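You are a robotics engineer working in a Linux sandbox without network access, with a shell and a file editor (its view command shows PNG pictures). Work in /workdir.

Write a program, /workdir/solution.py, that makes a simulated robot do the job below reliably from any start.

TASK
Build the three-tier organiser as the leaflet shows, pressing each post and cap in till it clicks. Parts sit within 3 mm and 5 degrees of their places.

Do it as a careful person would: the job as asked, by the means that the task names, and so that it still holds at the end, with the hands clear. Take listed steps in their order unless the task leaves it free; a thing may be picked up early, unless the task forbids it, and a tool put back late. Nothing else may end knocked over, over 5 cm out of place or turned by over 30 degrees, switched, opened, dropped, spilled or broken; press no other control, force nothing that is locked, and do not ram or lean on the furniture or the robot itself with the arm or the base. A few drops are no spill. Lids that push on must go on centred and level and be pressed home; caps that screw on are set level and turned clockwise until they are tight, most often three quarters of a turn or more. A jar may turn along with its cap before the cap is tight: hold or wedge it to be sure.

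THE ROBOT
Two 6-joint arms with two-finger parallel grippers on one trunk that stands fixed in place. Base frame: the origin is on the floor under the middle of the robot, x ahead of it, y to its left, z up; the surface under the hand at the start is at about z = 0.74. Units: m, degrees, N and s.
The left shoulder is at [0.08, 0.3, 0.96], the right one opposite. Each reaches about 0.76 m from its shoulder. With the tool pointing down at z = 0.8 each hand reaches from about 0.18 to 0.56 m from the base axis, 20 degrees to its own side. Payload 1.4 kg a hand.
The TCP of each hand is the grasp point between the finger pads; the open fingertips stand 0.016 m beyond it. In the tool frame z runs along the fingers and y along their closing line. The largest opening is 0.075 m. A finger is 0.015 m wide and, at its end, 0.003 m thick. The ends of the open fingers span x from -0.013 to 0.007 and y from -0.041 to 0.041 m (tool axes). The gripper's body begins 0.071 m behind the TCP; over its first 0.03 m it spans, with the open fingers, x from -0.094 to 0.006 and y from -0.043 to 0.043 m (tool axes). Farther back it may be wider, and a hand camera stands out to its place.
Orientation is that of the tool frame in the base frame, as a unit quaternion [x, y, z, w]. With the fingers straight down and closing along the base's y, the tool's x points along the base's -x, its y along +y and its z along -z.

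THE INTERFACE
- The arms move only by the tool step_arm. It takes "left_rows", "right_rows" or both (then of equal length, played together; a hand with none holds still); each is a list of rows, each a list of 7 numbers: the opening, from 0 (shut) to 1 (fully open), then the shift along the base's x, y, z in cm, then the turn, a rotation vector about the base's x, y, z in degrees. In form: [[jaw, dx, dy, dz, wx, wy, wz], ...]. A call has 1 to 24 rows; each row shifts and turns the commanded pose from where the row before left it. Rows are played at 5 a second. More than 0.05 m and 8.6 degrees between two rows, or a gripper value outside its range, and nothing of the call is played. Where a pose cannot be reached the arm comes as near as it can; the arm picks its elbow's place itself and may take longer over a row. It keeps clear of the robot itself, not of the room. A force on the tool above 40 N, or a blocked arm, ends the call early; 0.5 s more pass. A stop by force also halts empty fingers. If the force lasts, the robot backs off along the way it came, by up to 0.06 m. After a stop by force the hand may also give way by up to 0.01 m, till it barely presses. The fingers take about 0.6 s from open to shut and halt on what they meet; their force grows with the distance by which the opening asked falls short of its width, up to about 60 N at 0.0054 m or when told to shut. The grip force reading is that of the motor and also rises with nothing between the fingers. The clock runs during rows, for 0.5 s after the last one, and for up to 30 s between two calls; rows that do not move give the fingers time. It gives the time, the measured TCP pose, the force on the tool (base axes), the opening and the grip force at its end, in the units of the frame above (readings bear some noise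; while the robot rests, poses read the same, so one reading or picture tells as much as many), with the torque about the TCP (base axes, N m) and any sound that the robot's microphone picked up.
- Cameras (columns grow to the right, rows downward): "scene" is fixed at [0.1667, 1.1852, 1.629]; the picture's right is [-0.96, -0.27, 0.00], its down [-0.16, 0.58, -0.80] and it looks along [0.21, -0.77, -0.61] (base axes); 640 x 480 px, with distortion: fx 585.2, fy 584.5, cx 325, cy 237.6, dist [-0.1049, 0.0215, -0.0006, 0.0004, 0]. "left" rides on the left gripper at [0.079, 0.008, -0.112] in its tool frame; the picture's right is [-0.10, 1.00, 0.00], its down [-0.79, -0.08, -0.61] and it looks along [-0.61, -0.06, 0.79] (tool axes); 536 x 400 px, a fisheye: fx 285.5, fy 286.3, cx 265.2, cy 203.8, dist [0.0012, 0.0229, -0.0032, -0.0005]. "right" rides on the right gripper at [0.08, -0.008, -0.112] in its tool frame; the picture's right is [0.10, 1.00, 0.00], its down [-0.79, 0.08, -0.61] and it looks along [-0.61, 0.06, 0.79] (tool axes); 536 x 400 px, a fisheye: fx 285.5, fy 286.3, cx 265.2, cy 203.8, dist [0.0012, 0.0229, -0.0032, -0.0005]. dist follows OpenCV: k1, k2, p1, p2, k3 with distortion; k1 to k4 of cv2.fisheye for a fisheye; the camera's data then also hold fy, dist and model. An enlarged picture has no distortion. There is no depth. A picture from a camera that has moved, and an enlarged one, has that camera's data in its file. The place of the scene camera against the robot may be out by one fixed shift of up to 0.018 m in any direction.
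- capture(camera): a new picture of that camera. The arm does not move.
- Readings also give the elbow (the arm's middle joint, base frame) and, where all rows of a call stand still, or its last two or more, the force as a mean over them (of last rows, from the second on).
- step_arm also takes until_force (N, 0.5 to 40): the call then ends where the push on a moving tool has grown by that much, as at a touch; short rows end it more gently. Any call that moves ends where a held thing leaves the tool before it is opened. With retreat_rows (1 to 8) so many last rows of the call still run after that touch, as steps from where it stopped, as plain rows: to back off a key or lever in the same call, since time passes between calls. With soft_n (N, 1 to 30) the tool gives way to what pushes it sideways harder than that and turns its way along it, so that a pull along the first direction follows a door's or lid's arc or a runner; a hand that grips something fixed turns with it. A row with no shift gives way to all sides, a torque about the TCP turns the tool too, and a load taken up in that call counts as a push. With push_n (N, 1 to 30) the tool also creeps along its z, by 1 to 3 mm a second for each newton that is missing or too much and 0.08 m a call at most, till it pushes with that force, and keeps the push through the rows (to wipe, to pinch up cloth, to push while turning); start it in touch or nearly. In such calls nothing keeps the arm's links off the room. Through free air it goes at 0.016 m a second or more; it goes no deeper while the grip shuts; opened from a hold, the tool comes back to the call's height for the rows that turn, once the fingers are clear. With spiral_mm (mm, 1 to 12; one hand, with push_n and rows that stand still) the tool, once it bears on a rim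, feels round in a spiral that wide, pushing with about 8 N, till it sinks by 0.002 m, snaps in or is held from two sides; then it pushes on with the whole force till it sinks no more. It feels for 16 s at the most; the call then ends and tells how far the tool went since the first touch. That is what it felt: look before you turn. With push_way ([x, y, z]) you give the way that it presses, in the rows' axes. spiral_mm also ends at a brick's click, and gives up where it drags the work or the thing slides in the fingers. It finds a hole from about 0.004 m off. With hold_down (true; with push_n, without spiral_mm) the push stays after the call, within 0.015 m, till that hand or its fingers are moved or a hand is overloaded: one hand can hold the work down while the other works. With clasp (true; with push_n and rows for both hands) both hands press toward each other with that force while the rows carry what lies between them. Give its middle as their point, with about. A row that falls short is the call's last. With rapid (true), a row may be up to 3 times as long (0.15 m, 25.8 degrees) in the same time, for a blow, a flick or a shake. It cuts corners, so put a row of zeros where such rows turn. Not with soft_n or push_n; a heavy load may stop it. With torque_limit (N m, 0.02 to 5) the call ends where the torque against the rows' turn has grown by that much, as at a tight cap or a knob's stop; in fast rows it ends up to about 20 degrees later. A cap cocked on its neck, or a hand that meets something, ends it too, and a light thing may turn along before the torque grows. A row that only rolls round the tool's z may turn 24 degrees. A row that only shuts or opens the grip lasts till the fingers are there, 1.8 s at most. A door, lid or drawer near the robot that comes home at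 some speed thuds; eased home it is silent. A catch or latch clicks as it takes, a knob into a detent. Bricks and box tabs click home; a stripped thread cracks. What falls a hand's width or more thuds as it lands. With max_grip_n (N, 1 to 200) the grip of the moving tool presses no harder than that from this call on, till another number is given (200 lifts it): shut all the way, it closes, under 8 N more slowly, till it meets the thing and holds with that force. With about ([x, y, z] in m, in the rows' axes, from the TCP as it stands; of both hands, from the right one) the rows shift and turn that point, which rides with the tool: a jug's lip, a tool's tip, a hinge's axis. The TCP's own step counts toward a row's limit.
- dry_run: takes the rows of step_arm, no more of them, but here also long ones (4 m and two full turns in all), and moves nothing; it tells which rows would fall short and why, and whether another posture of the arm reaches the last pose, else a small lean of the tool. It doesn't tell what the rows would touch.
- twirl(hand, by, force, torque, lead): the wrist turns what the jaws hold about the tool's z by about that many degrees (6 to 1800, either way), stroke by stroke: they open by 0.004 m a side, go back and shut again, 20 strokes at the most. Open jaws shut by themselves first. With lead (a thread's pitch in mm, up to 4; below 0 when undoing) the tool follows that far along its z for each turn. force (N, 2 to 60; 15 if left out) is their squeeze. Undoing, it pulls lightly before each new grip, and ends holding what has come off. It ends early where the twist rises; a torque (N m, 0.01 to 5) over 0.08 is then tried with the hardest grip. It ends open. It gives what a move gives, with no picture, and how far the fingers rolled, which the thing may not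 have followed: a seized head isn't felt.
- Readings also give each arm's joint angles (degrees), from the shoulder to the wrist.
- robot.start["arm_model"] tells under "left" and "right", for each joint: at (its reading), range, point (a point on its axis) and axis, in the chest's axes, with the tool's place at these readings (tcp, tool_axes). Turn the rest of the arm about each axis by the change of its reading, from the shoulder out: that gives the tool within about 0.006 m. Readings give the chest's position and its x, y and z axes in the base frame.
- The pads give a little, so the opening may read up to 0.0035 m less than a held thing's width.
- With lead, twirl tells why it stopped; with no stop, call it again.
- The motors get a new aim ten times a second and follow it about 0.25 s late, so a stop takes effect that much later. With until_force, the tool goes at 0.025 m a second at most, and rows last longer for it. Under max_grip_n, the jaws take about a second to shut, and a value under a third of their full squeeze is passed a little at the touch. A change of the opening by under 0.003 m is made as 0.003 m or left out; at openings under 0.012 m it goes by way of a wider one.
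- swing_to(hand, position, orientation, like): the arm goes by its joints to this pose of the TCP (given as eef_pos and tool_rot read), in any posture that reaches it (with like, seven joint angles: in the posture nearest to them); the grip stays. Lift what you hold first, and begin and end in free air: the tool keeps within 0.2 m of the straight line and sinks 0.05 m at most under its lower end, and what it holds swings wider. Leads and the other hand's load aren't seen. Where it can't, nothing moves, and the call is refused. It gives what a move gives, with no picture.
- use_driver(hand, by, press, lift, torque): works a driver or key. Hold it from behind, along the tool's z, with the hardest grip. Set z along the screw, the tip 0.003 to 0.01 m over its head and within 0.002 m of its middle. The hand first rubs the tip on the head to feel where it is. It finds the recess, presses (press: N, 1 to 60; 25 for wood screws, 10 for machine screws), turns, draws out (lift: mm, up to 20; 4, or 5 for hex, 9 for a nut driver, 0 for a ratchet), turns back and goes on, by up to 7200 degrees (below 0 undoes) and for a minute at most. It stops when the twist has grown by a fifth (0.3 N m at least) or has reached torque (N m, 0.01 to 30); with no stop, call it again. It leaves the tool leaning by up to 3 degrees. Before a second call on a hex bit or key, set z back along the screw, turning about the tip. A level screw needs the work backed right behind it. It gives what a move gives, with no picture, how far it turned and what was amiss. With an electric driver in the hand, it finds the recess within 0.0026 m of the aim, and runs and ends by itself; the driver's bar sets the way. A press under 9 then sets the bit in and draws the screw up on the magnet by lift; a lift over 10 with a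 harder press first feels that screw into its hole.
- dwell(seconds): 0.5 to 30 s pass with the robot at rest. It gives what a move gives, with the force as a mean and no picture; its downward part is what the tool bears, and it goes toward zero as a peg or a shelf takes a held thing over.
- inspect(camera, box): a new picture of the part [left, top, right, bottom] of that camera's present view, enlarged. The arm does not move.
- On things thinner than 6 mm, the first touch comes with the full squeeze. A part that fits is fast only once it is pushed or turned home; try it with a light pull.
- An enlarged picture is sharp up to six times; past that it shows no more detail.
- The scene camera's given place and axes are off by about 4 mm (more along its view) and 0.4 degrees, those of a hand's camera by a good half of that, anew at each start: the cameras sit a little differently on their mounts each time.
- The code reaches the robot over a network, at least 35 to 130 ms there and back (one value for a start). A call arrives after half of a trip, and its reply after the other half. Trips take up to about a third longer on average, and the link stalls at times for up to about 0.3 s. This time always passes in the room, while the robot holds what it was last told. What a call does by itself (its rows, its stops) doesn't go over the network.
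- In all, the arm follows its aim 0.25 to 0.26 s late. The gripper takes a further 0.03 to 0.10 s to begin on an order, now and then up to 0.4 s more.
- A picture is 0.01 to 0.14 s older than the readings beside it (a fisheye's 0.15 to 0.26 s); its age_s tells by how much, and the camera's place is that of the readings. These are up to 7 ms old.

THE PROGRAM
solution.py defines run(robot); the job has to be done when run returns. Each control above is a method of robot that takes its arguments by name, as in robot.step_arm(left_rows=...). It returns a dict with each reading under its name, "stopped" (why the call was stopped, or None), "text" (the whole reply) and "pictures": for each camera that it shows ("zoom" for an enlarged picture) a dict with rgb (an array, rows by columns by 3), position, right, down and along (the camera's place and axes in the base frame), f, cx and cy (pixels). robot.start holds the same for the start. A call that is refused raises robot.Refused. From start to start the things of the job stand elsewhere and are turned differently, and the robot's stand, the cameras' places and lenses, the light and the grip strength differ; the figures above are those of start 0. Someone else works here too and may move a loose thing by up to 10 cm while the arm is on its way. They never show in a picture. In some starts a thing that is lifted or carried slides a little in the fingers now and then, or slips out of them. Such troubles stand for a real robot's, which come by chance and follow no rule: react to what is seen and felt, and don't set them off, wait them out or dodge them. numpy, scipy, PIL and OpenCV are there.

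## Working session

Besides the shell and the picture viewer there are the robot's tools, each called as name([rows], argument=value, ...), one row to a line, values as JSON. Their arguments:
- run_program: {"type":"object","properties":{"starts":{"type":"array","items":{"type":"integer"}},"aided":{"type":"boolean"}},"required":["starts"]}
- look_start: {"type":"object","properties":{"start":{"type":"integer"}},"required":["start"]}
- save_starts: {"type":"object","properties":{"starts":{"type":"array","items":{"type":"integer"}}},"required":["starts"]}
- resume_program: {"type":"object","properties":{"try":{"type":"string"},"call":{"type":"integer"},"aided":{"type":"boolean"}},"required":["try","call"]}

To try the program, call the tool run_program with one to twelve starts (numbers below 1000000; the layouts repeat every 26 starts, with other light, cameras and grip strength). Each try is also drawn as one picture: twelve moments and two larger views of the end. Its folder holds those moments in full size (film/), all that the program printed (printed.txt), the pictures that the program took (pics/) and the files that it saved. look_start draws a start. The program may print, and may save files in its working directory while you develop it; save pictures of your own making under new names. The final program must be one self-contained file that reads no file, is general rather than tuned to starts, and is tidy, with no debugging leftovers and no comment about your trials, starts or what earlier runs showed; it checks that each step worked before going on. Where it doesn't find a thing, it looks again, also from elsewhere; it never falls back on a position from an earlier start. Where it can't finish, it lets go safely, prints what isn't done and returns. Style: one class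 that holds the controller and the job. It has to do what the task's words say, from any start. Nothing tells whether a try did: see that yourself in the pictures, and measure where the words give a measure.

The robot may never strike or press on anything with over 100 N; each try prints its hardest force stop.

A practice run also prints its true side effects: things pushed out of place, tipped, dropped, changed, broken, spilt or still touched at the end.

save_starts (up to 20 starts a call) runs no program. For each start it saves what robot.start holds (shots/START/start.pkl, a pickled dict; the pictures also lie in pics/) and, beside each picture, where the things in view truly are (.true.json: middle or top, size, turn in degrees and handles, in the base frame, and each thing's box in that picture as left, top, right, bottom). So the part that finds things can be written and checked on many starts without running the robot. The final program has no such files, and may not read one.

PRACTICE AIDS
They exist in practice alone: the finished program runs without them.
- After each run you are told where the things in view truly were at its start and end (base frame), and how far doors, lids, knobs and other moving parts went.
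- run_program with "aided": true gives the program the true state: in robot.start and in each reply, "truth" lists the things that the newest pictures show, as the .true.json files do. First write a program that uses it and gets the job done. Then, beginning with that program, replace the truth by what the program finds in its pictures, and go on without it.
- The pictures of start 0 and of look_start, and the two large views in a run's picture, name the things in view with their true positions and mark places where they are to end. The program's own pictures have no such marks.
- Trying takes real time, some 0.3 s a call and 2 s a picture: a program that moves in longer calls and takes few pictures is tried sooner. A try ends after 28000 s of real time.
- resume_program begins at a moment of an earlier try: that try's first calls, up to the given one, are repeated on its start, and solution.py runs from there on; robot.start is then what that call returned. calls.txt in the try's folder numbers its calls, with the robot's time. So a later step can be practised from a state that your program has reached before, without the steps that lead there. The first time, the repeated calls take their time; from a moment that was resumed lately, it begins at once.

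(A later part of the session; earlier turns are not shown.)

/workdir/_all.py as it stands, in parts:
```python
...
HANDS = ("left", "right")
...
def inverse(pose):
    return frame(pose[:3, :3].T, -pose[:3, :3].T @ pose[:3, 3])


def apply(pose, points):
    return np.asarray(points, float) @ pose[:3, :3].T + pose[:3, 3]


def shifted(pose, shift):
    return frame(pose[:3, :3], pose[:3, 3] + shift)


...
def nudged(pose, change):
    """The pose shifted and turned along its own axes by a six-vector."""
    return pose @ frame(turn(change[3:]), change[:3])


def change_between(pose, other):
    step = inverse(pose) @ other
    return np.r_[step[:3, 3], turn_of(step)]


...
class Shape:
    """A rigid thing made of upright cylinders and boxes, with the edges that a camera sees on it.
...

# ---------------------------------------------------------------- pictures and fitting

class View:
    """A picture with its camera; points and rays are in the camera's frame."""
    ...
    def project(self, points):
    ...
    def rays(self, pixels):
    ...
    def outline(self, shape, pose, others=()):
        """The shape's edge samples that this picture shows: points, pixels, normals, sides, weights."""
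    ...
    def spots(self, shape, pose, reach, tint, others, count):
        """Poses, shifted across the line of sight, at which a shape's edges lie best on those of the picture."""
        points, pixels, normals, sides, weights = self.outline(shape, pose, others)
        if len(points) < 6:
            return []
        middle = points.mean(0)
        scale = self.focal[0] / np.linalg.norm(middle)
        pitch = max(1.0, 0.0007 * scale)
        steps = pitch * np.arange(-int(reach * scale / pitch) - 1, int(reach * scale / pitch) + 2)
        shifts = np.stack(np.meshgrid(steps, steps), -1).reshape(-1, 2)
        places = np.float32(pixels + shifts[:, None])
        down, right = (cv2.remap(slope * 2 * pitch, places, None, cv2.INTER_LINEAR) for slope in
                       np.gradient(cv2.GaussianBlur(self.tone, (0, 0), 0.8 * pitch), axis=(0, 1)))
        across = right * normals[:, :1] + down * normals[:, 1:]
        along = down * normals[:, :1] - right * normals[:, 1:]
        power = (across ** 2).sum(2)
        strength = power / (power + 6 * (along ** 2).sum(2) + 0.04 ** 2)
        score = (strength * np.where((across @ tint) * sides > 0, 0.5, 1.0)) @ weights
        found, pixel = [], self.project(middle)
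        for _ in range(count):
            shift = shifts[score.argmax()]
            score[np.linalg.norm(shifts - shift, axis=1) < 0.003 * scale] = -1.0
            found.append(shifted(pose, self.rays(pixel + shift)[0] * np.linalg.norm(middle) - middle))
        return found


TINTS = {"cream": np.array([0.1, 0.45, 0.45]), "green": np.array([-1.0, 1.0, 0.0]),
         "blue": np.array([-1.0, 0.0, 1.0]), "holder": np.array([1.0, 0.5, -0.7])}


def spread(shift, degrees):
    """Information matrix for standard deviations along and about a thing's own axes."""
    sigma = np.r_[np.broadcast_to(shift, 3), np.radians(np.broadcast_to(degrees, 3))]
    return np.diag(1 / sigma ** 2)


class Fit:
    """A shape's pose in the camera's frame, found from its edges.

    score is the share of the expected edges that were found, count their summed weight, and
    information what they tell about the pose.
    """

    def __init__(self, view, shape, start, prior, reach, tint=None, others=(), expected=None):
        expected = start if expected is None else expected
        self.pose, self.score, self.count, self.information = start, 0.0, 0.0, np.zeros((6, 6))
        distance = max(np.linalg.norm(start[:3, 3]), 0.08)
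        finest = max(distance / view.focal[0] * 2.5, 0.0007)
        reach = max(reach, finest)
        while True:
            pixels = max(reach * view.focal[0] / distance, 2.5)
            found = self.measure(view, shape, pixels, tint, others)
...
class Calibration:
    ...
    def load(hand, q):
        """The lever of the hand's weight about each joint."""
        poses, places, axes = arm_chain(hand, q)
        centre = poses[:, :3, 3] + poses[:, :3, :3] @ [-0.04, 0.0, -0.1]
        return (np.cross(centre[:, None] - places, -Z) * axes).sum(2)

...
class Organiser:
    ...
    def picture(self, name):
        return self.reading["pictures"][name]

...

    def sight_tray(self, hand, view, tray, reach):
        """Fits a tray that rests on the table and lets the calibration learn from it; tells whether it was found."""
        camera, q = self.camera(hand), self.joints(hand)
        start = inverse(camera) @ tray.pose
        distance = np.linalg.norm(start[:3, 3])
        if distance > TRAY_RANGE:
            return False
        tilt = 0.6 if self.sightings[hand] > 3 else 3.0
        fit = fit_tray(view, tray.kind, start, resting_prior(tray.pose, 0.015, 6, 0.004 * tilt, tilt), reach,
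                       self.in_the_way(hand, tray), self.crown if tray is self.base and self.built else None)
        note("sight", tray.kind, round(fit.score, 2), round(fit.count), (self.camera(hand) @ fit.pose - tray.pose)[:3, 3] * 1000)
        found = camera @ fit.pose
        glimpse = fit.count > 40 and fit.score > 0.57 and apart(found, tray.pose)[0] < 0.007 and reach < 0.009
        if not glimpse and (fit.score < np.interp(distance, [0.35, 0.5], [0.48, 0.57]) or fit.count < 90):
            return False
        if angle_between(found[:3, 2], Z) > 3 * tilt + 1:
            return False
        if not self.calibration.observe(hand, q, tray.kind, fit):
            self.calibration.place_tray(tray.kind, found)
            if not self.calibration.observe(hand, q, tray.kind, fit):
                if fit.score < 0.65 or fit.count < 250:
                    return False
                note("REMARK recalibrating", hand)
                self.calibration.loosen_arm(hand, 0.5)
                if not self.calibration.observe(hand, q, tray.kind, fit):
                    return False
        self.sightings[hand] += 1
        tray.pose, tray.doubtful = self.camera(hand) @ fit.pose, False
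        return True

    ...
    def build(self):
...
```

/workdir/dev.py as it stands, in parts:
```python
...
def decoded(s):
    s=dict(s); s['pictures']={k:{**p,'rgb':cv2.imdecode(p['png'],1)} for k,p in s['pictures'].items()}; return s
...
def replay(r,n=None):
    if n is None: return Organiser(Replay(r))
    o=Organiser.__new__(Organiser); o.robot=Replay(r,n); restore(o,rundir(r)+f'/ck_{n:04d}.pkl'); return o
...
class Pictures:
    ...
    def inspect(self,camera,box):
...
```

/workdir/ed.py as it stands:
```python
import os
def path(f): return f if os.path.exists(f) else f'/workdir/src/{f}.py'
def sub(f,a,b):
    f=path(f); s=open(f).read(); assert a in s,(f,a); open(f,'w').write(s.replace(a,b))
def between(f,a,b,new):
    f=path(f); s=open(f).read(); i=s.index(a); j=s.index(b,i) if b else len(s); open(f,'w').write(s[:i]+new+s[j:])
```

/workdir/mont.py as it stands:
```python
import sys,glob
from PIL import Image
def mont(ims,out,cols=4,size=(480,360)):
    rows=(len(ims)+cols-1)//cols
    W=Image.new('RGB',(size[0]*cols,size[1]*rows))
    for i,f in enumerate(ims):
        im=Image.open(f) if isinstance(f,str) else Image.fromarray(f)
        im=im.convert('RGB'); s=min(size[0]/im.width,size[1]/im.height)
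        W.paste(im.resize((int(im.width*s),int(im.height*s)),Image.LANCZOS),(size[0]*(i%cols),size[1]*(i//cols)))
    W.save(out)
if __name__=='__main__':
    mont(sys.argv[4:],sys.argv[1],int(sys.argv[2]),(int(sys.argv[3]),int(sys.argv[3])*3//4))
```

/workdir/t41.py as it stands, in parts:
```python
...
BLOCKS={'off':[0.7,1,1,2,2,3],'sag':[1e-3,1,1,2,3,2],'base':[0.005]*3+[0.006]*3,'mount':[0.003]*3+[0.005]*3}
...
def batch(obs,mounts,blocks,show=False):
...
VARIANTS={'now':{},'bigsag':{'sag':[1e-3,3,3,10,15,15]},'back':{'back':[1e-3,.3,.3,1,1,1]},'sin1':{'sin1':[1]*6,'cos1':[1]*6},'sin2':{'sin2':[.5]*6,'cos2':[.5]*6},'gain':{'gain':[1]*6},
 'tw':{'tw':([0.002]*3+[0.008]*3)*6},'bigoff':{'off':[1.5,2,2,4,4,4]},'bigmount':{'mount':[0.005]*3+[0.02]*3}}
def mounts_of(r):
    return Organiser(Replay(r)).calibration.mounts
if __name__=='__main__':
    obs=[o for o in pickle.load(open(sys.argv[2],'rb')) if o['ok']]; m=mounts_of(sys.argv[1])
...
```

View /workdir/pics/a.png

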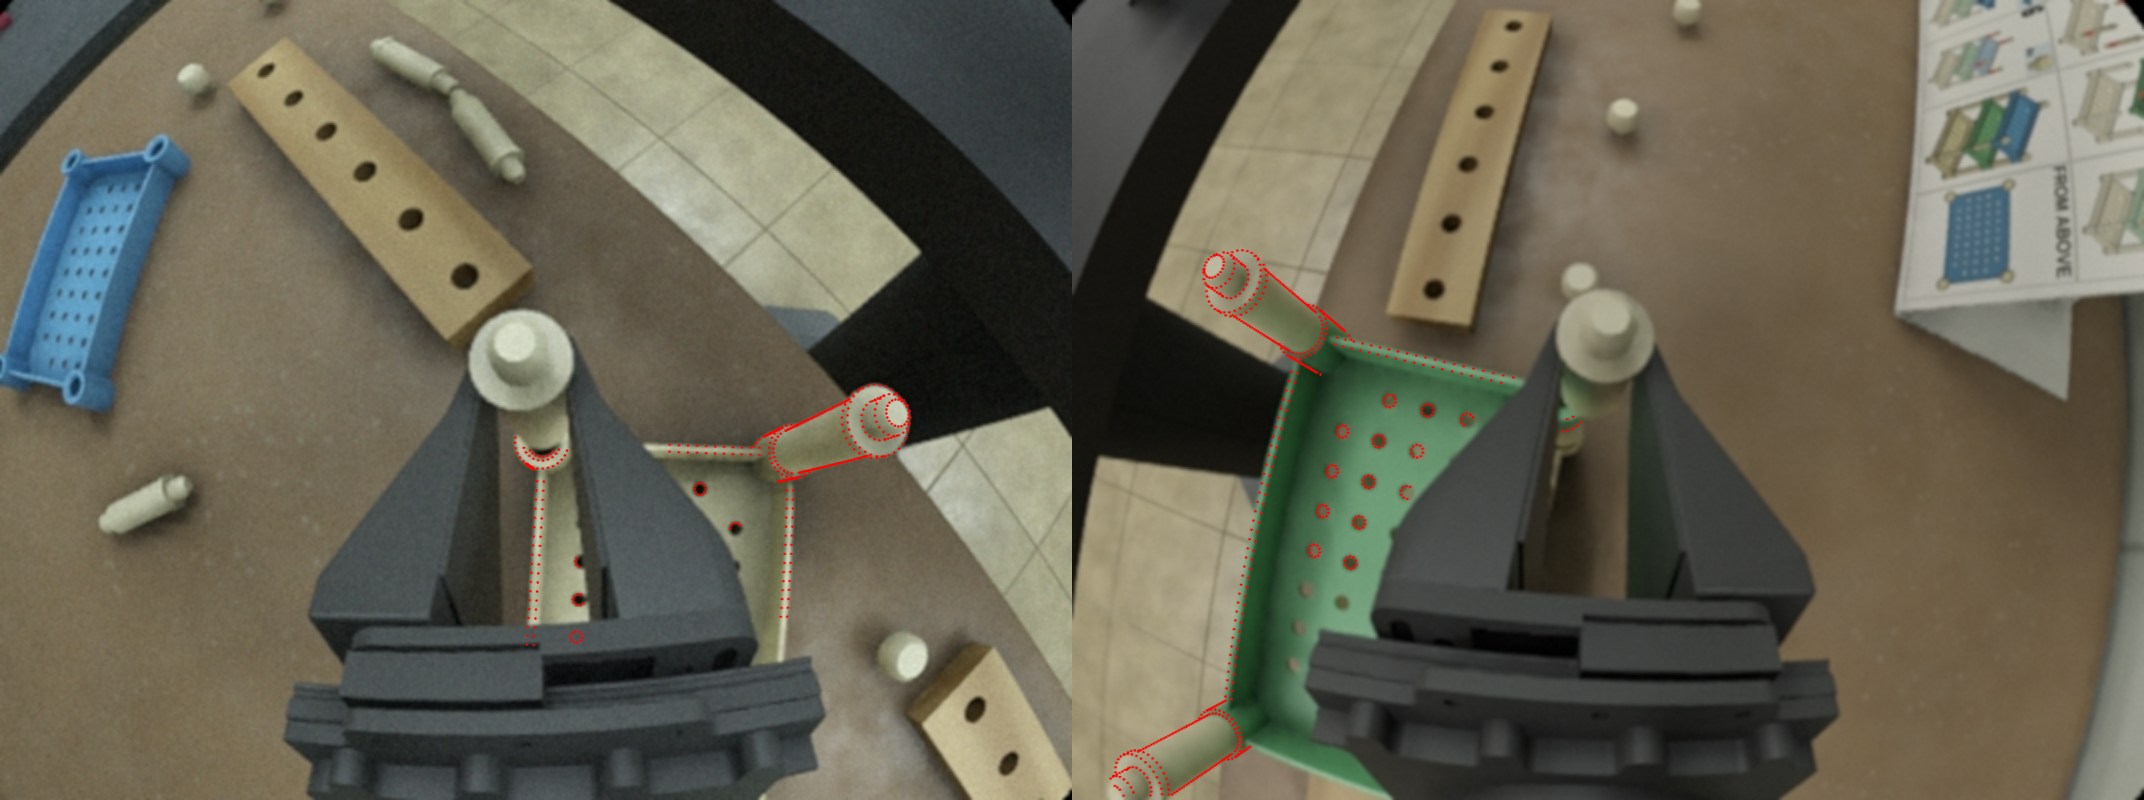

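```bash
cd /workdir; sleep 500; ls x/obs*
```

```text
x/obs_28_31.pkl
x/obs_28_32.pkl
x/obs_28_32b.pkl
x/obs_28_34.pkl
x/obs_28_35.pkl
x/obs_28_36.pkl
x/obs_28_43.pkl
x/obs_28_47.pkl
x/obs_28_51.pkl
x/obs_29.txt
x/obs_30.txt
x/obs_31.txt
x/obs_34.txt
x/obs_35.txt
x/obs_36.txt
x/obs_43.txt
x/obs_47.txt
x/obs_51.txt
```

```bash
cd /workdir; ls x/obs*.pkl; pgrep -af t38; tail -qn1 x/obs_*.txt | cut -c1-100; wc -l x/obs_*.txt
```

```text
x/obs_28_29.pkl
x/obs_28_30.pkl
x/obs_28_31.pkl
x/obs_28_32.pkl
x/obs_28_32b.pkl
x/obs_28_33.pkl
x/obs_28_34.pkl
x/obs_28_35.pkl
x/obs_28_36.pkl
x/obs_28_43.pkl
x/obs_28_47.pkl
x/obs_28_51.pkl
8702 xargs -P 2 -I{} sh -c python3 t38.py 28:{} 99999 > x/obs_{}.txt 2>&1
8866 sh -c python3 t38.py 28:37 99999 > x/obs_37.txt 2>&1
693 left cream [31. 24. 72. 51. 93.  5.] 0.78 496 True [ 0.4 -0.1 -0.1 -0.1  0.2 -1.2  0.   1.4  1.2
597 left cream [49. 37. 56. 40. 92.  7.] 0.67 190 True [-0.4 -0.4  1.   3.4 -0.6 -4.   0.   1.4  0.4
704 left cream [ 64.   9. 103.  69. 130. -90.] 0.75 536 True [ 0.5  0.2  0.3 -0.9  0.9  2.8  0.   1.
600 right cream [31. 35. 53. 55. 93.  5.] 0.71 212 True [-0.7 -0.6  1.7  1.9 -1.5 -3.   0.   1.5  1.
858 right cream [31. 31. 61. 58. 91.  3.] 0.71 221 True [ 1.2 -0.9  0.  -4.1  1.6  1.3  0.   1.7  1.
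645 left cream [33. 30. 63. 54. 88. -4.] 0.77 582 True [-0.2 -0.6  1.  -0.1 -0.5  1.7  0.   1.5  0.8
738 right cream [30. 16. 79. 60. 89. -5.] 0.74 491 True [-0.5 -0.2  0.8  0.4 -0.6  2.7  0.   1.1  2.
434 left cream [10. 38. 85. 71. 37. 81.] 0.7 485 True [ 0.3 -0.1  0.7 -2.8 -1.3 -4.   0.   2.2  0.4 
659 right cream [ 26.  -6. 111.  29.  88.   1.] 0.71 443 True [-0.2 -0.2  0.2  1.7  1.  -1.7  0.   1
681 left cream [29. 33. 56. 54. 90.  3.] 0.77 464 True [ 0.3 -0.4  1.2  2.   0.6 -1.4  0.   0.7  0.6
712 right cream [ 5. 22. 88. 63. 47. 97.] 0.77 424 True [-0.5 -0.3  0.8  1.9 -1.6 -1.2  0.   1.5  1.
   48 x/obs_29.txt
   48 x/obs_30.txt
   56 x/obs_31.txt
   51 x/obs_33.txt
   81 x/obs_34.txt
   62 x/obs_35.txt
   61 x/obs_36.txt
   44 x/obs_37.txt
   56 x/obs_43.txt
   50 x/obs_47.txt
   49 x/obs_51.txt
  606 total
```

```bash
cd /workdir && cat > t44.py <<'EOF'
from t41 import *
s=sys.argv[1]
obs=[o for o in pickle.load(open(f'x/obs_28_{s}.pkl','rb')) if o['ok'] and not (s=='34' and 266<o['n']<486)]; m=mounts_of('28:'+s); out={}
for k in VARIANTS:
    b=dict(BLOCKS); b.update(VARIANTS[k]); out[k]=batch(obs,m,b)
print(s,len(obs),' '.join(f'{k} {v[0]:.0f}/{v[1]-out["now"][1]:.0f}' for k,v in out.items()),flush=True)
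pickle.dump(out,open(f'x/batch_{s}.pkl','wb'))
EOF
for s in 34 35 36 31 43 47 51 29 30 33; do echo $s; done | OMP_NUM_THREADS=1 OPENBLAS_NUM_THREADS=1 timeout 560 xargs -P 2 -I{} python3 t44.py {}
```

```text
34 53 now 269/0 bigsag 252/2 back 259/15 sin1 200/4 sin2 202/10 gain 204/-15 tw 169/-32 bigoff 254/-0 bigmount 266/14
35 59 now 454/0 bigsag 440/4 back 439/12 sin1 346/-26 sin2 351/-18 gain 368/-34 tw 304/-77 bigoff 452/12 bigmount 449/12
36 58 now 953/0 bigsag 923/-11 back 949/23 sin1 883/7 sin2 891/19 gain 893/-9 tw 870/-14 bigoff 948/9 bigmount 951/15
31 56 now 232/0 bigsag 215/1 back 207/3 sin1 155/1 sin2 159/8 gain 162/-18 tw 123/-35 bigoff 230/12 bigmount 229/13
43 56 now 210/0 bigsag 188/-3 back 194/11 sin1 150/17 sin2 150/20 gain 156/-3 tw 131/-8 bigoff 207/10 bigmount 206/13
47 49 now 511/0 bigsag 498/6 back 491/4 sin1 411/-25 sin2 419/-13 gain 440/-21 tw 384/-62 bigoff 505/8 bigmount 507/13
51 47 now 224/0 bigsag 209/3 back 205/6 sin1 134/-19 sin2 138/-12 gain 146/-29 tw 122/-36 bigoff 219/9 bigmount 221/15
29 48 now 227/0 bigsag 210/1 back 213/11 sin1 139/-13 sin2 139/-10 gain 153/-25 tw 126/-34 bigoff 225/12 bigmount 221/11
30 48 now 239/0 bigsag 217/-3 back 225/12 sin1 164/-2 sin2 163/0 gain 175/-14 tw 154/-15 bigoff 233/8 bigmount 231/9
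33 51 now 274/0 bigsag 254/-2 back 247/-2 sin1 210/6 sin2 208/8 gain 221/-4 tw 174/-36 bigoff 266/6 bigmount 270/13
```

```bash
cd /workdir && cat > t45.py <<'EOF'
from t41 import *
np.set_printoptions(precision=1,suppress=True,linewidth=200)
B=[pickle.load(open(f,'rb')) for f in glob.glob('x/batch_*.pkl')]
for v in ('now','tw','gain'):
  print('==',v)
  for k in B[0][v][2]['left']:
    for h in HANDS:
        a=np.array([b[v][2][h][k] for b in B])*(1000 if k in('base','mount','tw') else 1)
        if k=='tw': print(h,k,'mean\n',a.mean(0).reshape(6,6),'\nsd\n',a.std(0).reshape(6,6))
        else: print(h,k,'mean',a.mean(0),'sd',a.std(0))
EOF
python3 t45.py
```

```text
== now
left off mean [ 0.1 -0.3  0.7  0.4 -0.2  0.5] sd [0.4 0.4 0.5 1.8 1.1 2.5]
right off mean [-0.  -0.2  0.6  0.8  0.1 -0.5] sd [0.6 0.5 0.4 1.8 1.4 1.9]
left sag mean [ 0.   1.5  0.7  3.2  2.5 -0. ] sd [0.  0.5 0.5 0.8 1.9 0.1]
right sag mean [ 0.   1.5  1.   2.9  3.9 -0. ] sd [0.  0.4 1.  1.4 1.4 0.1]
left base mean [ -0.4  -1.4  -3.5   1.4 -13.6  -0.3] sd [4.8 1.7 2.  2.3 4.4 1.6]
right base mean [  0.5   1.4  -2.4  -0.1 -15.3  -0.1] sd [4.6 1.6 2.  1.8 6.6 2.5]
left mount mean [-2.3  0.7 -0.1 -0.5 -3.1 -0.2] sd [2.2 1.5 2.8 1.4 2.1 0.3]
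right mount mean [-0.8  0.5 -0.9 -2.6 -2.1 -0.1] sd [2.2 1.6 2.4 1.7 3.8 0.4]
== tw
left off mean [ 0.1  0.3 -0.1  0.6 -0.2  0.4] sd [0.3 0.3 0.3 1.6 1.  2.5]
right off mean [-0.   0.4 -0.   0.9 -0.  -0.5] sd [0.4 0.3 0.3 1.6 1.2 1.7]
left sag mean [0.  0.6 0.6 2.5 2.3 0. ] sd [0.  0.4 0.4 0.9 1.5 0. ]
right sag mean [0.  0.8 0.6 2.4 4.  0. ] sd [0.  0.2 0.7 1.2 1.3 0. ]
left base mean [-0.5 -2.  -2.7  0.6 -4.1 -0.5] sd [3.6 1.3 1.5 0.9 1.6 1.3]
right base mean [ 0.9  1.9 -1.3  0.1 -4.6 -0.1] sd [3.5 1.1 1.3 0.8 2.5 1.7]
left mount mean [-2.4  0.9 -0.5 -0.9 -2.2 -0.2] sd [2.1 1.4 2.2 1.2 2.5 0.3]
right mount mean [-0.6  0.3 -1.1 -2.9 -1.2 -0.1] sd [2.2 1.5 1.8 2.  4.  0.4]
left tw mean
 [[-0.1 -0.3 -0.4  1.1 -7.2 -0.9]
 [-1.3  0.2 -0.4  0.9  1.2 -1. ]
 [ 0.3  0.2 -2.2 -1.3 -0.2  2.8]
 [-1.5  0.2 -0.2  0.   0.5 -0.7]
 [-0.2  0.2  1.4 -0.1  0.3  3.6]
 [-0.2 -0.4  0.2 -0.1  1.1  0.1]] 
sd
 [[0.6 0.2 0.2 1.5 2.8 2.3]
 [0.7 0.4 0.2 2.4 1.  2.3]
 [0.5 0.4 1.  1.4 1.2 1.9]
 [0.9 0.4 0.3 2.1 1.5 1.5]
 [0.6 0.4 0.5 0.9 2.  2.5]
 [0.6 0.6 1.  0.9 1.6 1. ]]
right tw mean
 [[ 0.1  0.3 -0.2  0.3 -8.2 -0.2]
 [-1.8  0.1 -0.2 -2.7  1.5 -0.2]
 [ 0.4  0.1 -2.7 -0.3 -0.1 -0.6]
 [-1.8  0.1 -0.2 -0.6  0.8  1.4]
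 [-0.1  0.1  0.8  0.   0.7 -1.8]
 [-0.1  0.6  0.5  0.   0.4  0.2]] 
sd
 [[0.6 0.2 0.2 1.4 4.4 3. ]
 [1.  0.3 0.2 2.1 1.  3. ]
 [0.3 0.3 0.7 2.4 1.  1.7]
 [0.6 0.3 0.3 2.6 1.5 1.9]
 [0.3 0.3 0.7 1.1 1.5 3.2]
 [0.3 0.4 0.8 1.1 1.4 0.7]]
== gain
left off mean [ 0.1  0.3  0.5  0.6 -0.2  0.5] sd [0.4 0.4 0.5 1.7 1.1 2.5]
right off mean [ 0.   0.5  0.7  0.9  0.1 -0.5] sd [0.6 0.5 0.4 1.9 1.4 1.9]
left sag mean [ 0.  -0.1  0.5  1.8  0.1 -0. ] sd [0.  0.4 0.4 1.4 0.2 0. ]
right sag mean [ 0.  -0.3  0.5  1.5  0.5  0. ] sd [0.  0.7 0.7 1.1 0.4 0.1]
left base mean [ -0.4  -1.5  -3.8   1.7 -12.3  -0.5] sd [4.6 1.7 1.8 2.4 4.3 1.6]
right base mean [  0.5   1.4  -2.4   0.3 -14.3   0.1] sd [4.4 1.6 1.8 1.7 6.5 2.5]
left mount mean [-2.1  0.8 -0.4 -0.4 -2.5 -0.2] sd [2.2 1.5 2.8 1.4 2.8 0.3]
right mount mean [-0.4  0.5 -1.3 -2.4 -2.2 -0.1] sd [2.2 1.5 2.4 1.9 3.3 0.4]
left gain mean [-0.2 -0.1 -0.5 -0.4 -0.2 -0. ] sd [0.1 0.1 0.1 0.2 0.1 0. ]
right gain mean [-0.2 -0.1 -0.6 -0.4 -0.2 -0. ] sd [0.1 0.2 0.1 0.2 0.1 0. ]
```

```bash
cd /workdir; cp -r src old/src_028; sed -n 1,4p dev.py; cat build.py
```

```text
import glob,pickle,json,time,sys,os
_src=''.join(open(_f).read() for _f in sorted(glob.glob('/workdir/src/*.py')))+open('/workdir/devtail.py').read()
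open('/workdir/_all.py','w').write(_src);exec(compile(_src,'/workdir/_all.py','exec'))
from mont import mont
import glob,sys,re
s=''.join(open(f).read() for f in sorted(glob.glob('/workdir/src/*.py')))
if len(sys.argv)>1: s+=open('/workdir/devtail.py').read()+'\n'+open(sys.argv[1]).read()
else: s=re.sub(r'(?m)^ +(note|status|audit|checkpoint|remark)\(.*\n','',s)
open('/workdir/solution.py','w').write(s); compile(s,'solution.py','exec')
```

```bash
cd /workdir && cat src/e_world.py; sed -n 1,140p src/b_shapes.py
```

```text
# ---------------------------------------------------------------- things on the table

NAMES = {"cream": "cream tray", "green": "green tray", "blue": "blue tray", "long": "long post",
         "short": "short post", "cap": "cap"}
LENGTH = {"cap": CAP_LENGTH, **POST_LENGTH}
FOOTPRINT = {"holder": (0.28, 0.056), "cap": (0.023, 0.023), "long": (0.106, 0.019), "short": (0.081, 0.019),
             **{kind: (0.185, 0.119) for kind in TRAYS}}


class Thing:
    """A rigid thing and its place in the base frame."""

    def __init__(self, kind, pose):
        self.kind, self.pose, self.shape = kind, pose, SHAPES[kind]
        self.setbacks, self.sighting, self.doubtful, self.vetted = [], None, False, False

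    @property
    def middle(self):
        return apply(self.pose, LENGTH.get(self.kind, TRAY_HEIGHT) / 2 * Z)

    @property
    def attitude(self):
        up = self.pose[2, 2]
        return "upright" if up > 0.8 else "inverted" if up < -0.8 else "propped" if up > 0.25 else "lying"

    @property
    def heading(self):
        return yaw_of(self.pose if self.attitude in ("upright", "inverted") else self.pose @ frame(spin(Y, -90)))

    def come_to_rest(self):
        """Takes the pose that the part falls into when it is let go over the table."""
        self.pose = resting_pose(self.kind, self.attitude, *self.middle[:2], self.heading)

    def other_poses(self):
        """Poses of a post or cap that could be mistaken for its present one."""
        if self.kind == "cap":
            return [cap.pose for cap in likenesses("cap", *self.middle[:2], self.heading)]
        return [self.pose @ frame(spin(Y, 180), LENGTH[self.kind] * Z)]


def resting_pose(kind, attitude, x, y, yaw, floor=TABLE):
    """A part at rest with its middle over (x, y). A lying one points its top towards yaw, and so does
    a cap that is propped on its peg and the rim of its knob."""
    if kind in TRAYS:
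        return tray_on_table(kind, x, y, yaw)
    if kind == "holder" or attitude == "upright":
        return frame(spin(Z, yaw), (x, y, floor))
    if attitude == "inverted":
        return frame(spin(Z, yaw) @ spin(Y, 180), (x, y, floor + LENGTH[kind]))
    slope, height = {"cap": (0.0, KNOB_RADIUS), "short": (1.4, 0.0102), "long": (1.0, 0.0102)}[kind]
    if kind == "cap" and attitude == "propped":
        slope, height = 28.4, 0.0107
    rotation = spin(Z, yaw) @ spin(Y, 90 - slope)
    return frame(rotation, np.array([x, y, floor + height]) - rotation @ Z * LENGTH[kind] / 2)


def likenesses(kind, x, y, yaw):
    """The resting parts that a cap-like or post-like patch may turn out to be."""
    if kind == "cap":
        options = [("cap", "upright", 0), ("cap", "inverted", 0)]
        options += [("cap", attitude, yaw + heading) for attitude in ("lying", "propped") for heading in range(0, 360, 45)]
    else:
        options = [(post, "lying", yaw + flip) for post in POST_LENGTH for flip in (0, 180)]
    return [Thing(name, resting_pose(name, attitude, x, y, heading)) for name, attitude, heading in options]


def site_gap(site, points):
    """How far points are, seen from above, from a tray at the building site."""
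    local = np.abs(apply(inverse(site), points)[:, :2]) - SOCKETS[0, :2] - KNOB_RADIUS
    return np.linalg.norm(np.maximum(local, 0), axis=1)


def resting_prior(pose, shift, yaw, height=0.002, tilt=0.7):
    """Information about a resting thing's pose: freer across the table than up from it."""
    axes = np.kron(np.eye(2), pose[:3, :3])
    return axes.T @ spread([shift, shift, height], [tilt, tilt, yaw]) @ axes


def held_prior(pose, shift, degrees):
    """Information about a held thing's pose, for standard deviations along and about the tool's axes."""
    rotation = pose[:3, :3]
    axes = np.block([[rotation, np.cross(np.eye(3), pose[:3, 3]) @ rotation], [np.zeros((3, 3)), rotation]])
    return axes.T @ spread(shift, degrees) @ axes


def silhouette(view, shape, pose, grow=0.0):
    """The pixels that a shape covers, for its pose in the camera's frame."""
    mask = np.zeros((view.height, view.width), np.uint8)
    angles = np.linspace(0, 2 * math.pi, 16, endpoint=False)
    ring = np.column_stack([np.cos(angles), np.sin(angles), 0 * angles])
    hulls = [np.vstack([[x, y, z0 - grow] + (r0 + grow) * ring, [x, y, z1 + grow] + (r1 + grow) * ring])
             for x, y, z0, r0, z1, r1 in shape.flanks]
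    for box in shape.boxes:
        axes = [np.linspace(a - grow, b + grow, 2 + int((b - a) / 0.03)) for a, b in zip(box[:3], box[3:])]
        hulls.append(np.stack(np.meshgrid(*axes), -1).reshape(-1, 3))
    for hull in hulls:
        points = apply(pose, hull)
        points = points[points[:, 2] > 0.01]
        if len(points) > 2:
            pixels = np.clip(view.project(points), -3000, 3000)
            cv2.fillConvexPoly(mask, cv2.convexHull(np.round(pixels * 8).astype(np.int32)), 1, shift=3)
    return mask > 0


def colour_maps(view, table):
    """How much each pixel looks like each kind of thing (0 to 1), judged against the table's pixels."""
    tone = cv2.GaussianBlur(np.log(view.rgb + 8.0), (0, 0), 0.8)
    tone -= np.median(tone[table], axis=0)
    green, blue, light = tone[..., 1] - tone[..., 0], tone[..., 2] - tone[..., 1], tone[..., 1]

    def ramp(value, low, high):
        return np.clip((value - low) / (high - low), 0, 1)

    pale = ramp(green, 0.34, 0.26) * ramp(light, -0.4, -0.2)
    maps = {"green": ramp(green, 0.22, 0.36) * ramp(blue, 0.2, 0.1),
            "blue": ramp(green, 0.22, 0.36) * ramp(blue, 0.18, 0.3),
            "holder": ramp(blue, -0.04, -0.12) * ramp(green, 0.09, 0.05) * ramp(light, -0.2, 0.1),
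            "white": ramp(blue, 0.1, 0.16) * ramp(green, 0.04, 0.09) * pale,
            "cream": ramp(green / 0.1 + light / 0.45, 0.7, 1.4) * ramp(blue, -0.17, -0.1) * pale}
    maps["bare"] = ramp(np.abs(green), 0.07, 0.04) * ramp(np.abs(blue), 0.1, 0.06) * (1 - maps["cream"])
    return maps


class Chart:
    """A map of the table seen from above; rows run along x."""

    CELL = 0.003
    CORNER = np.array([0.12, -0.84])
    SIZE = (290, 540)

    @classmethod
    def points(cls, height):
        x, y = np.meshgrid(*(c + cls.CELL * np.arange(n) for c, n in zip(cls.CORNER, cls.SIZE)), indexing="ij")
        return np.stack([x, y, np.full(cls.SIZE, height)], -1)

    @classmethod
    def cells(cls, points):
        index = np.round((points[..., :2] - cls.CORNER) / cls.CELL).astype(int)
        return np.clip(index[..., 0], 0, cls.SIZE[0] - 1), np.clip(index[..., 1], 0, cls.SIZE[1] - 1)

    def __init__(self, view, camera, height):
        points = apply(inverse(camera), self.points(height).reshape(-1, 3))
        pixels = view.project(points)
        steep = np.linalg.norm(points, axis=1) < 2.6 * (camera[2, 3] - height)
        self.seen = (view.shows(pixels, 4) & (points[:, 2] > 0.02) & steep).reshape(self.SIZE)
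        self.pixels = pixels.reshape(*self.SIZE, 2).astype(np.float32)

    def draw(self, image):
        return cv2.remap(np.float32(image), self.pixels, None, cv2.INTER_LINEAR) * self.seen

    def matches(self, layer, kind, least, most, spacing):
        """Places (score, x, y, yaw) where the layer holds a patch of the thing's footprint and little around it."""
        length, width = FOOTPRINT[kind]
        rim = 0.009 if kind in LENGTH else 0.021
        half = int((math.hypot(length, width) / 2 + rim) / self.CELL) + 2
        x, y = np.mgrid[-half:half + 1, -half:half + 1] * self.CELL
        signed = np.float32(2 * layer - self.seen)
        best, heading = np.full(self.SIZE, -1.0, np.float32), np.zeros(self.SIZE)
        for yaw in (0,) if kind == "cap" else range(0, 180, 10 if kind in TRAYS else 6):
            c, s = math.cos(math.radians(yaw)), math.sin(math.radians(yaw))
            out = (np.hypot(x, y) - width / 2 if kind == "cap" else
                   np.maximum(np.abs(c * x + s * y) - length / 2, np.abs(c * y - s * x) - width / 2))
            inside, around = out < 0, (out > 0.005) & (out < 0.005 + rim)
            score = cv2.filter2D(signed, -1, np.float32(inside / inside.sum() - around / around.sum()) / 2,
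                                 borderType=cv2.BORDER_CONSTANT)
            heading[score > best] = yaw
            best = np.maximum(best, score)
        found = []
        while len(found) < most and best.max() > least:
            i, j = np.unravel_index(best.argmax(), self.SIZE)
            found.append((float(best[i, j]), *(self.CORNER + self.CELL * np.array([i, j])), heading[i, j]))
            cv2.circle(best, (int(j), int(i)), int(spacing / self.CELL), -1.0, -1)
        return found


def fit_tray(view, kind, start, prior, reach, others=(), shape=None):
    """Fits a tray, and tries the neighbouring rows of holes in case it has locked on the wrong one."""
    tint = None if shape else TINTS[kind]
    shape = shape or SHAPES[kind]
    best = Fit(view, shape, start, prior, reach, tint, others)
    for _ in range(2 if reach > 0.005 else 0):
        if best.score > 0.6:
            break
        tries = [Fit(view, shape, nudged(best.pose, np.array([i * GRID[0], j * GRID[1], 0, 0, 0, 0])), prior,
                     0.005, tint, others, start) for i in (-1, 0, 1) for j in (-1, 0, 1) if i or j]
        best = max([best] + tries, key=lambda fit: fit.score)
    return best


# ---------------------------------------------------------------- shapes of the parts

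PEG, PEG_RADIUS, BODY_RADIUS, KNOB_RADIUS = 0.014, 0.006, 0.0095, 0.0114
TOP_PEG, COLLAR = 0.012, 0.004
POST_LENGTH = {"long": 0.106, "short": 0.081}
CAP_PEG, CAP_LENGTH = 0.012, 0.027
TRAY_HEIGHT, WALL_HEIGHT, WALL, FLOOR, FOOT = 0.030, 0.0255, 0.003, 0.0028, 0.008
SOCKETS = np.array([[0.087, 0.0544, 0], [-0.087, 0.0544, 0], [-0.087, -0.0544, 0], [0.087, -0.0544, 0]])
GRID = (0.01781, 0.01781)
WALLS = (0.087, 0.0544)
BORE, MOUTH, MOUTH_DEPTH, PERFORATION = 0.0062, 0.008, 0.002, 0.0027
HOLDER_SIZE, HOLDER_HOLE, HOLDER_PITCH = np.array([0.28, 0.056, 0.021]), 0.0069, 0.048
HOLDER_HOLES = np.array([[HOLDER_PITCH * (i - 2.5), 0.0, HOLDER_SIZE[2]] for i in range(6)])


class Shape:
    """A rigid thing made of upright cylinders and boxes, with the edges that a camera sees on it.

    A crease is a sample of an edge between two faces: point, tangent, the two faces' normals, weight.
    A flank is a cone's side, whose outline depends on the viewpoint: x, y, z0, r0, z1, r1.
    """

    def __init__(self):
        self.cylinders, self.boxes = np.zeros((0, 5)), np.zeros((0, 6))
        self.creases, self.flanks = np.zeros((0, 13)), np.zeros((0, 6))

    def add_creases(self, points, tangents, first, second, weight):
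        columns = [np.broadcast_to(v, points.shape) for v in (points, tangents, first, second)]
        self.creases = np.vstack([self.creases, np.column_stack(columns + [np.full(len(points), weight)])])

    def add_ring(self, centre, radius, first, second, count, weight=1.0):
        """A circular edge; its faces' normals are given as (outward, upward)."""
        a = (np.arange(count) + 0.5) * 2 * math.pi / count
        out = np.column_stack([np.cos(a), np.sin(a), 0 * a])
        self.add_creases(centre + radius * out, np.cross(Z, out), first[0] * out + first[1] * Z,
                         second[0] * out + second[1] * Z, weight)

    def add_line(self, a, b, first, second, weight=1.0):
        a, b = np.asarray(a, float), np.asarray(b, float)
        share = np.linspace(0.03, 0.97, max(3, int(np.linalg.norm(b - a) / 0.004)))[:, None]
        self.add_creases(a + share * (b - a), unit(b - a), first, second, weight)

    def add_turned(self, profile, centre=(0.0, 0.0, 0.0), count=32):
        """A solid of revolution; the profile lists (z, radius) from below, from the axis to the axis."""
        centre = np.asarray(centre, float)
        normals = [unit([b[0] - a[0], a[1] - b[1]]) for a, b in zip(profile, profile[1:])]
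        for (z, r), before, after in zip(profile[1:], normals, normals[1:]):
            convex = before[0] * after[1] - before[1] * after[0] > 0
            self.add_ring(centre + z * Z, r, before, after, count if r > 0.007 else count * 2 // 3,
                          1.0 if convex else 0.3)
        for (z0, r0), (z1, r1) in zip(profile, profile[1:]):
            if z1 > z0:
                z0, z1 = z0 + centre[2], z1 + centre[2]
                self.flanks = np.vstack([self.flanks, [*centre[:2], z0, r0, z1, r1]])
                self.cylinders = np.vstack([self.cylinders, [*centre[:2], z0, z1, min(r0, r1)]])

    def add_box(self, low, high):
        self.boxes = np.vstack([self.boxes, np.r_[low, high]])

    def joined(self, other, shift):
        out = Shape()
        x, y, z = shift
        out.cylinders = np.vstack([self.cylinders, other.cylinders + [x, y, z, z, 0]])
        out.boxes = np.vstack([self.boxes, other.boxes + [x, y, z, x, y, z]])
        out.flanks = np.vstack([self.flanks, other.flanks + [x, y, z, 0, z, 0]])
        out.creases = np.vstack([self.creases, other.creases + np.r_[x, y, z, np.zeros(10)]])
        return out

    def bounds(self):
        x, y, z0, z1, r = self.cylinders.T
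        corners = np.vstack([self.boxes.reshape(-1, 3), np.column_stack([x - r, y - r, z0]),
                             np.column_stack([x + r, y + r, z1])])
        return corners.min(0), corners.max(0)

    def hides(self, eye, points, grow=-0.0003):
        """Which lines of sight from the eye to the points pass through the solid."""
        ray = points - eye
        ray = np.where(np.abs(ray) < 1e-9, 1e-9, ray)[:, None, :]
        hidden = np.zeros(len(points), bool)
        if len(self.boxes):
            a, b = (self.boxes[:, :3] - grow - eye) / ray, (self.boxes[:, 3:] + grow - eye) / ray
            enter, leave = np.minimum(a, b).max(2), np.maximum(a, b).min(2)
            hidden |= (np.maximum(enter, 0) < np.minimum(leave, 1)).any(1)
        if len(self.cylinders):
            c = self.cylinders
            off = eye[:2] - c[:, :2]
            square, mixed = (ray[..., :2] ** 2).sum(2), (ray[..., :2] * off).sum(2)
            root = np.sqrt(np.maximum(mixed ** 2 - square * ((off ** 2).sum(1) - (c[:, 4] + grow) ** 2), 0))
            a, b = (c[:, 2] - grow - eye[2]) / ray[..., 2], (c[:, 3] + grow - eye[2]) / ray[..., 2]
            enter = np.maximum((-mixed - root) / square, np.minimum(a, b))
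            leave = np.minimum((-mixed + root) / square, np.maximum(a, b))
            hidden |= (np.maximum(enter, 0) < np.minimum(leave, 1)).any(1)
        return hidden

    def edges(self, eye):
        """Visible edge samples: points, tangents, outward directions (zero on inner edges), weights."""
        c = self.creases
        sight = unit(eye - c[:, :3])
        first, second = (c[:, 6:9] * sight).sum(1), (c[:, 9:12] * sight).sum(1)
        outline = first * second < 0
        outward = (c[:, 6:9] + c[:, 9:12]) * outline[:, None]
        seen = np.maximum(first, second) > 0.05
        rows = [np.column_stack([c[:, :6], outward, c[:, 12] * np.where(outline, 1.0, 0.4)])[seen]]
        for x, y, z0, r0, z1, r1 in self.flanks:
            off = eye - [x, y, z0]
            cosine = (r0 + off[2] * (r1 - r0) / (z1 - z0)) / (math.hypot(off[0], off[1]) + 1e-9)
            if abs(cosine) < 0.98:
                count = max(1, int((z1 - z0) / 0.0015))
                share = ((np.arange(count) + 0.5) / count)[:, None]
                for sign in (-1, 1):
                    angle = math.atan2(off[1], off[0]) + sign * math.acos(cosine)
                    out = np.array([math.cos(angle), math.sin(angle), 0])
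                    a, b = [x, y, z0] + r0 * out, [x, y, z1] + r1 * out
                    rows.append(np.column_stack([a + share * (b - a),
                                                 np.tile(np.r_[unit(b - a), out, 1.0], (count, 1))]))
        rows = np.vstack(rows)
        rows = rows[~self.hides(eye, rows[:, :3])]
        return rows[:, :3], rows[:, 3:6], rows[:, 6:9], rows[:, 9]

    def gap(self, points):
        """Signed distance of points from the solid."""
        p = points[:, None, :]
        best = np.full(len(points), 1.0)
        if len(self.boxes):
            d = np.maximum(self.boxes[:, :3] - p, p - self.boxes[:, 3:])
            best = np.minimum(best, (np.linalg.norm(np.maximum(d, 0), axis=2) + np.minimum(d.max(2), 0)).min(1))
        if len(self.cylinders):
            c = self.cylinders
            radial = np.hypot(p[..., 0] - c[:, 0], p[..., 1] - c[:, 1]) - c[:, 4]
            axial = np.maximum(c[:, 2] - p[..., 2], p[..., 2] - c[:, 3])
            d = np.hypot(np.maximum(radial, 0), np.maximum(axial, 0)) + np.minimum(np.maximum(radial, axial), 0)
            best = np.minimum(best, d.min(1))
        return best


def post_shape(length):
    """A post, with its origin at the tip of its lower peg."""
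    seat = length - TOP_PEG
```

```bash
cd /workdir && python3 - <<'EOF'
s=open('dev.py').read()
s=s.replace("glob.glob('/workdir/src/*.py')","glob.glob('/workdir/'+os.environ.get('SRC','src')+'/*.py')").replace("open('/workdir/_all.py','w').write(_src);exec(compile(_src,'/workdir/_all.py','exec'))","_name='/workdir/_all'+os.path.basename(os.environ.get('SRC',''))+'.py';open(_name,'w').write(_src);exec(compile(_src,_name,'exec'))")
open('dev.py','w').write(s)
EOF
cat > t46.py <<'EOF'
# collect tray-fit cases by replay (SRC=old/src_028): t46.py START
from dev import *
import dev,inspect
s=sys.argv[1]; o=replay('28:'+s); cases=[]; ft=dev.fit_tray
def flat(sh): return None if sh is None else dict(sh.__dict__)
def fit_tray(view,kind,start,prior,reach,others=(),shape=None):
    f=ft(view,kind,start,prior,reach,others,shape); callers=[x.function for x in inspect.stack()[1:4]]
    if callers[0]=='sight_tray':
        cases.append(dict(n=o.robot.n,by=callers[1],kind=kind,start=start,prior=prior,reach=reach,others=[(a.__dict__,b) for a,b in others],shape=shape and shape.__dict__,usable=np.packbits(view.usable),
            pic={k:v for k,v in o.robot.log[max(n for n in o.robot.log if n<=o.robot.n and o.robot.log[n][0]=='capture')][2]['pictures'].items()},score=f.score,count=f.count,pose=f.pose))
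    return f
dev.fit_tray=fit_tray
try: o.build()
except Ended as e: print('ended',e.args)
pickle.dump(cases,open(f'x/cases_{s}.pkl','wb'))
EOF
(for s in 34 32 31 43 35 36; do echo $s; done | SRC=old/src_028 OMP_NUM_THREADS=1 OPENBLAS_NUM_THREADS=1 xargs -P 2 -I{} sh -c 'python3 t46.py {} > x/cases_{}.txt 2>&1' > /dev/null 2>&1 &)
python3 - <<'EOF'
from ed import *
sub('c_vision','''            found.append(shifted(pose, self.rays(pixel + shift)[0] * np.linalg.norm(middle) - middle))
        return found
''','''            found.append(shifted(pose, self.rays(pixel + shift)[0] * np.linalg.norm(middle) - middle))
        return found

    def placings(self, shape, pose, changes, others, count):
        """Among many small changes of a shape's pose, the few at which its edges lie best on those of the picture."""
        points, pixels, normals, _, weights = self.outline(shape, pose, others)
        if len(points) < 6:
            return []
        chosen = slice(None, None, len(points) // 300 + 1)
        local, pixels, normals = apply(inverse(pose), points[chosen]), pixels[chosen], normals[chosen]
        slopes = np.array([self.project(apply(nudged(pose, step), local)) - pixels for step in 1e-5 * np.eye(6)]) * 1e5
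        down, right = np.gradient(2 * self.tone, axis=(0, 1))
        sectors = np.round(np.arctan2(normals[:, 1], normals[:, 0]) * 8 / math.pi) % 8
        score = np.zeros(len(changes))
        for sector in np.unique(sectors):
            c, s = math.cos(sector * math.pi / 8), math.sin(sector * math.pi / 8)
            power = ((right * c + down * s) ** 2).sum(2)
            strength = power / (power + 6 * ((down * c - right * s) ** 2).sum(2) + 0.06 ** 2)
            strength = np.where(self.usable, cv2.GaussianBlur(strength, (0, 0), 0.8), np.float32(0.3))
            facing = sectors == sector
            places = np.float32(pixels[facing]) + np.tensordot(np.float32(changes), np.float32(slopes[:, facing]), 1)
            score += cv2.remap(strength, places, None, cv2.INTER_LINEAR, borderValue=0.3) @ weights[chosen][facing]
        found = []
        for _ in range(count):
            change = changes[score.argmax()]
            score[np.linalg.norm((changes - change) * [1, 1, 1, 0.1, 0.1, 0.1], axis=1) < 0.004] = -1.0
            found.append(nudged(pose, change))
        return found
''')
EOF
cat > t47.py <<'EOF'
from dev import *
def mk(d):
    if d is None: return None
    s=Shape(); s.__dict__.update(d); return s
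def load(c):
    v=View(list(decoded({'pictures':c['pic']})['pictures'].values())[0]); v.usable=np.unpackbits(c['usable'])[:v.height*v.width].reshape(v.height,v.width)
    return v,c['kind'],c['start'],c['prior'],c['reach'],[(mk(a),b) for a,b in c['others']],mk(c['shape'])
def grid(reach,pitch,heights,yaws):
    across=np.arange(-reach,reach+1e-6,pitch)
    g=np.stack(np.meshgrid(across,across,heights,0,0,np.radians(yaws)),-1).reshape(-1,6)
    return g
if __name__=='__main__':
  for f in glob.glob('x/case_28*.pkl'):
    import __main__
    view,kind,start,prior,reach,others,shape=pickle.load(open(f,'rb'))
    for name,g in (('a',grid(0.016,0.0016,[-0.004,-0.002,0,0.002,0.004],np.arange(-3,3.1,0.75))),('b',grid(0.016,0.002,[-0.003,0,0.003],np.arange(-3,3.1,1))),):
        t=time.time(); P=view.placings(shape,start,g,others,4); t1=time.time()
        fs=[Fit(view,shape,p,prior,0.003,None,others,start) for p in P]
        print(f,name,len(g),round(t1-t,2),round(time.time()-t1,2))
        for p,x in zip(P,fs): print('   ',change_between(start,p)*[1e3,1e3,1e3,57.3,57.3,57.3],round(x.score,2),change_between(start,x.pose)*[1e3,1e3,1e3,57.3,57.3,57.3])
EOF
python3 t47.py
```

```text
x/case_28_34_266.pkl a 19845 0.34 0.21
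    [ 0.    4.8  -2.    0.   -0.    2.25] 0.69 [ 0.13  4.95 -0.91 -1.04  0.11  1.77]
    [ 0.    4.8   2.    0.   -0.    2.25] 0.69 [ 0.13  4.95 -0.92 -1.04  0.11  1.77]
    [ 1.6   8.   -2.    0.   -0.    0.75] 0.69 [ 0.14  4.96 -0.92 -1.03  0.1   1.77]
    [1.6 9.6 2.  0.  0.  0. ] 0.69 [ 0.09  4.98 -0.87 -1.    0.11  1.8 ]
x/case_28_34_266.pkl b 6069 0.2 0.17
    [ 0.  6.  0.  0. -0.  2.] 0.69 [ 0.13  4.96 -0.91 -1.03  0.11  1.77]
    [ 2.  8. -3.  0.  0.  0.] 0.6 [ 3.16  8.18 -2.5  -1.22  0.03 -1.05]
    [ 0.  2. -3.  0. -0.  3.] 0.69 [ 0.13  4.93 -0.95 -1.03  0.11  1.78]
    [ 2.  4. -3.  0. -0.  1.] 0.61 [ 3.21  7.67 -2.71 -1.39 -0.03 -0.97]
x/case_28_32_536.pkl a 19845 0.27 0.05
    [ 3.2  12.8   4.    0.   -0.    0.75] 0.56 [ 3.48 11.92  3.91 -0.42 -0.33  0.53]
    [ 3.2  14.4   0.    0.   -0.    0.75] 0.54 [ 3.51 11.57  3.87 -0.56 -0.32  0.57]
    [4.8 9.6 4.  0.  0.  3. ] 0.4 [ 3.81 11.89  4.63  0.65 -0.13  2.16]
    [ 3.2  14.4  -4.    0.   -0.    0.75] 0.43 [ 3.75 13.62 -1.18  0.06 -0.07  0.96]
x/case_28_32_536.pkl b 6069 0.18 0.11
    [ 4. 14. -0. -0. -0.  1.] 0.53 [ 3.58 11.59  3.72 -0.57 -0.33  0.58]
    [ 2. 14.  3.  0.  0.  0.] 0.56 [ 3.52 12.02  4.11 -0.35 -0.37  0.46]
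    [ 4. 12.  3.  0. -0.  2.] 0.5 [ 3.47 11.56  3.55 -0.51 -0.21  0.84]
    [ 6. 12.  0.  0.  0.  3.] 0.39 [ 4.09 11.64  2.06 -0.39 -0.03  1.75]
```

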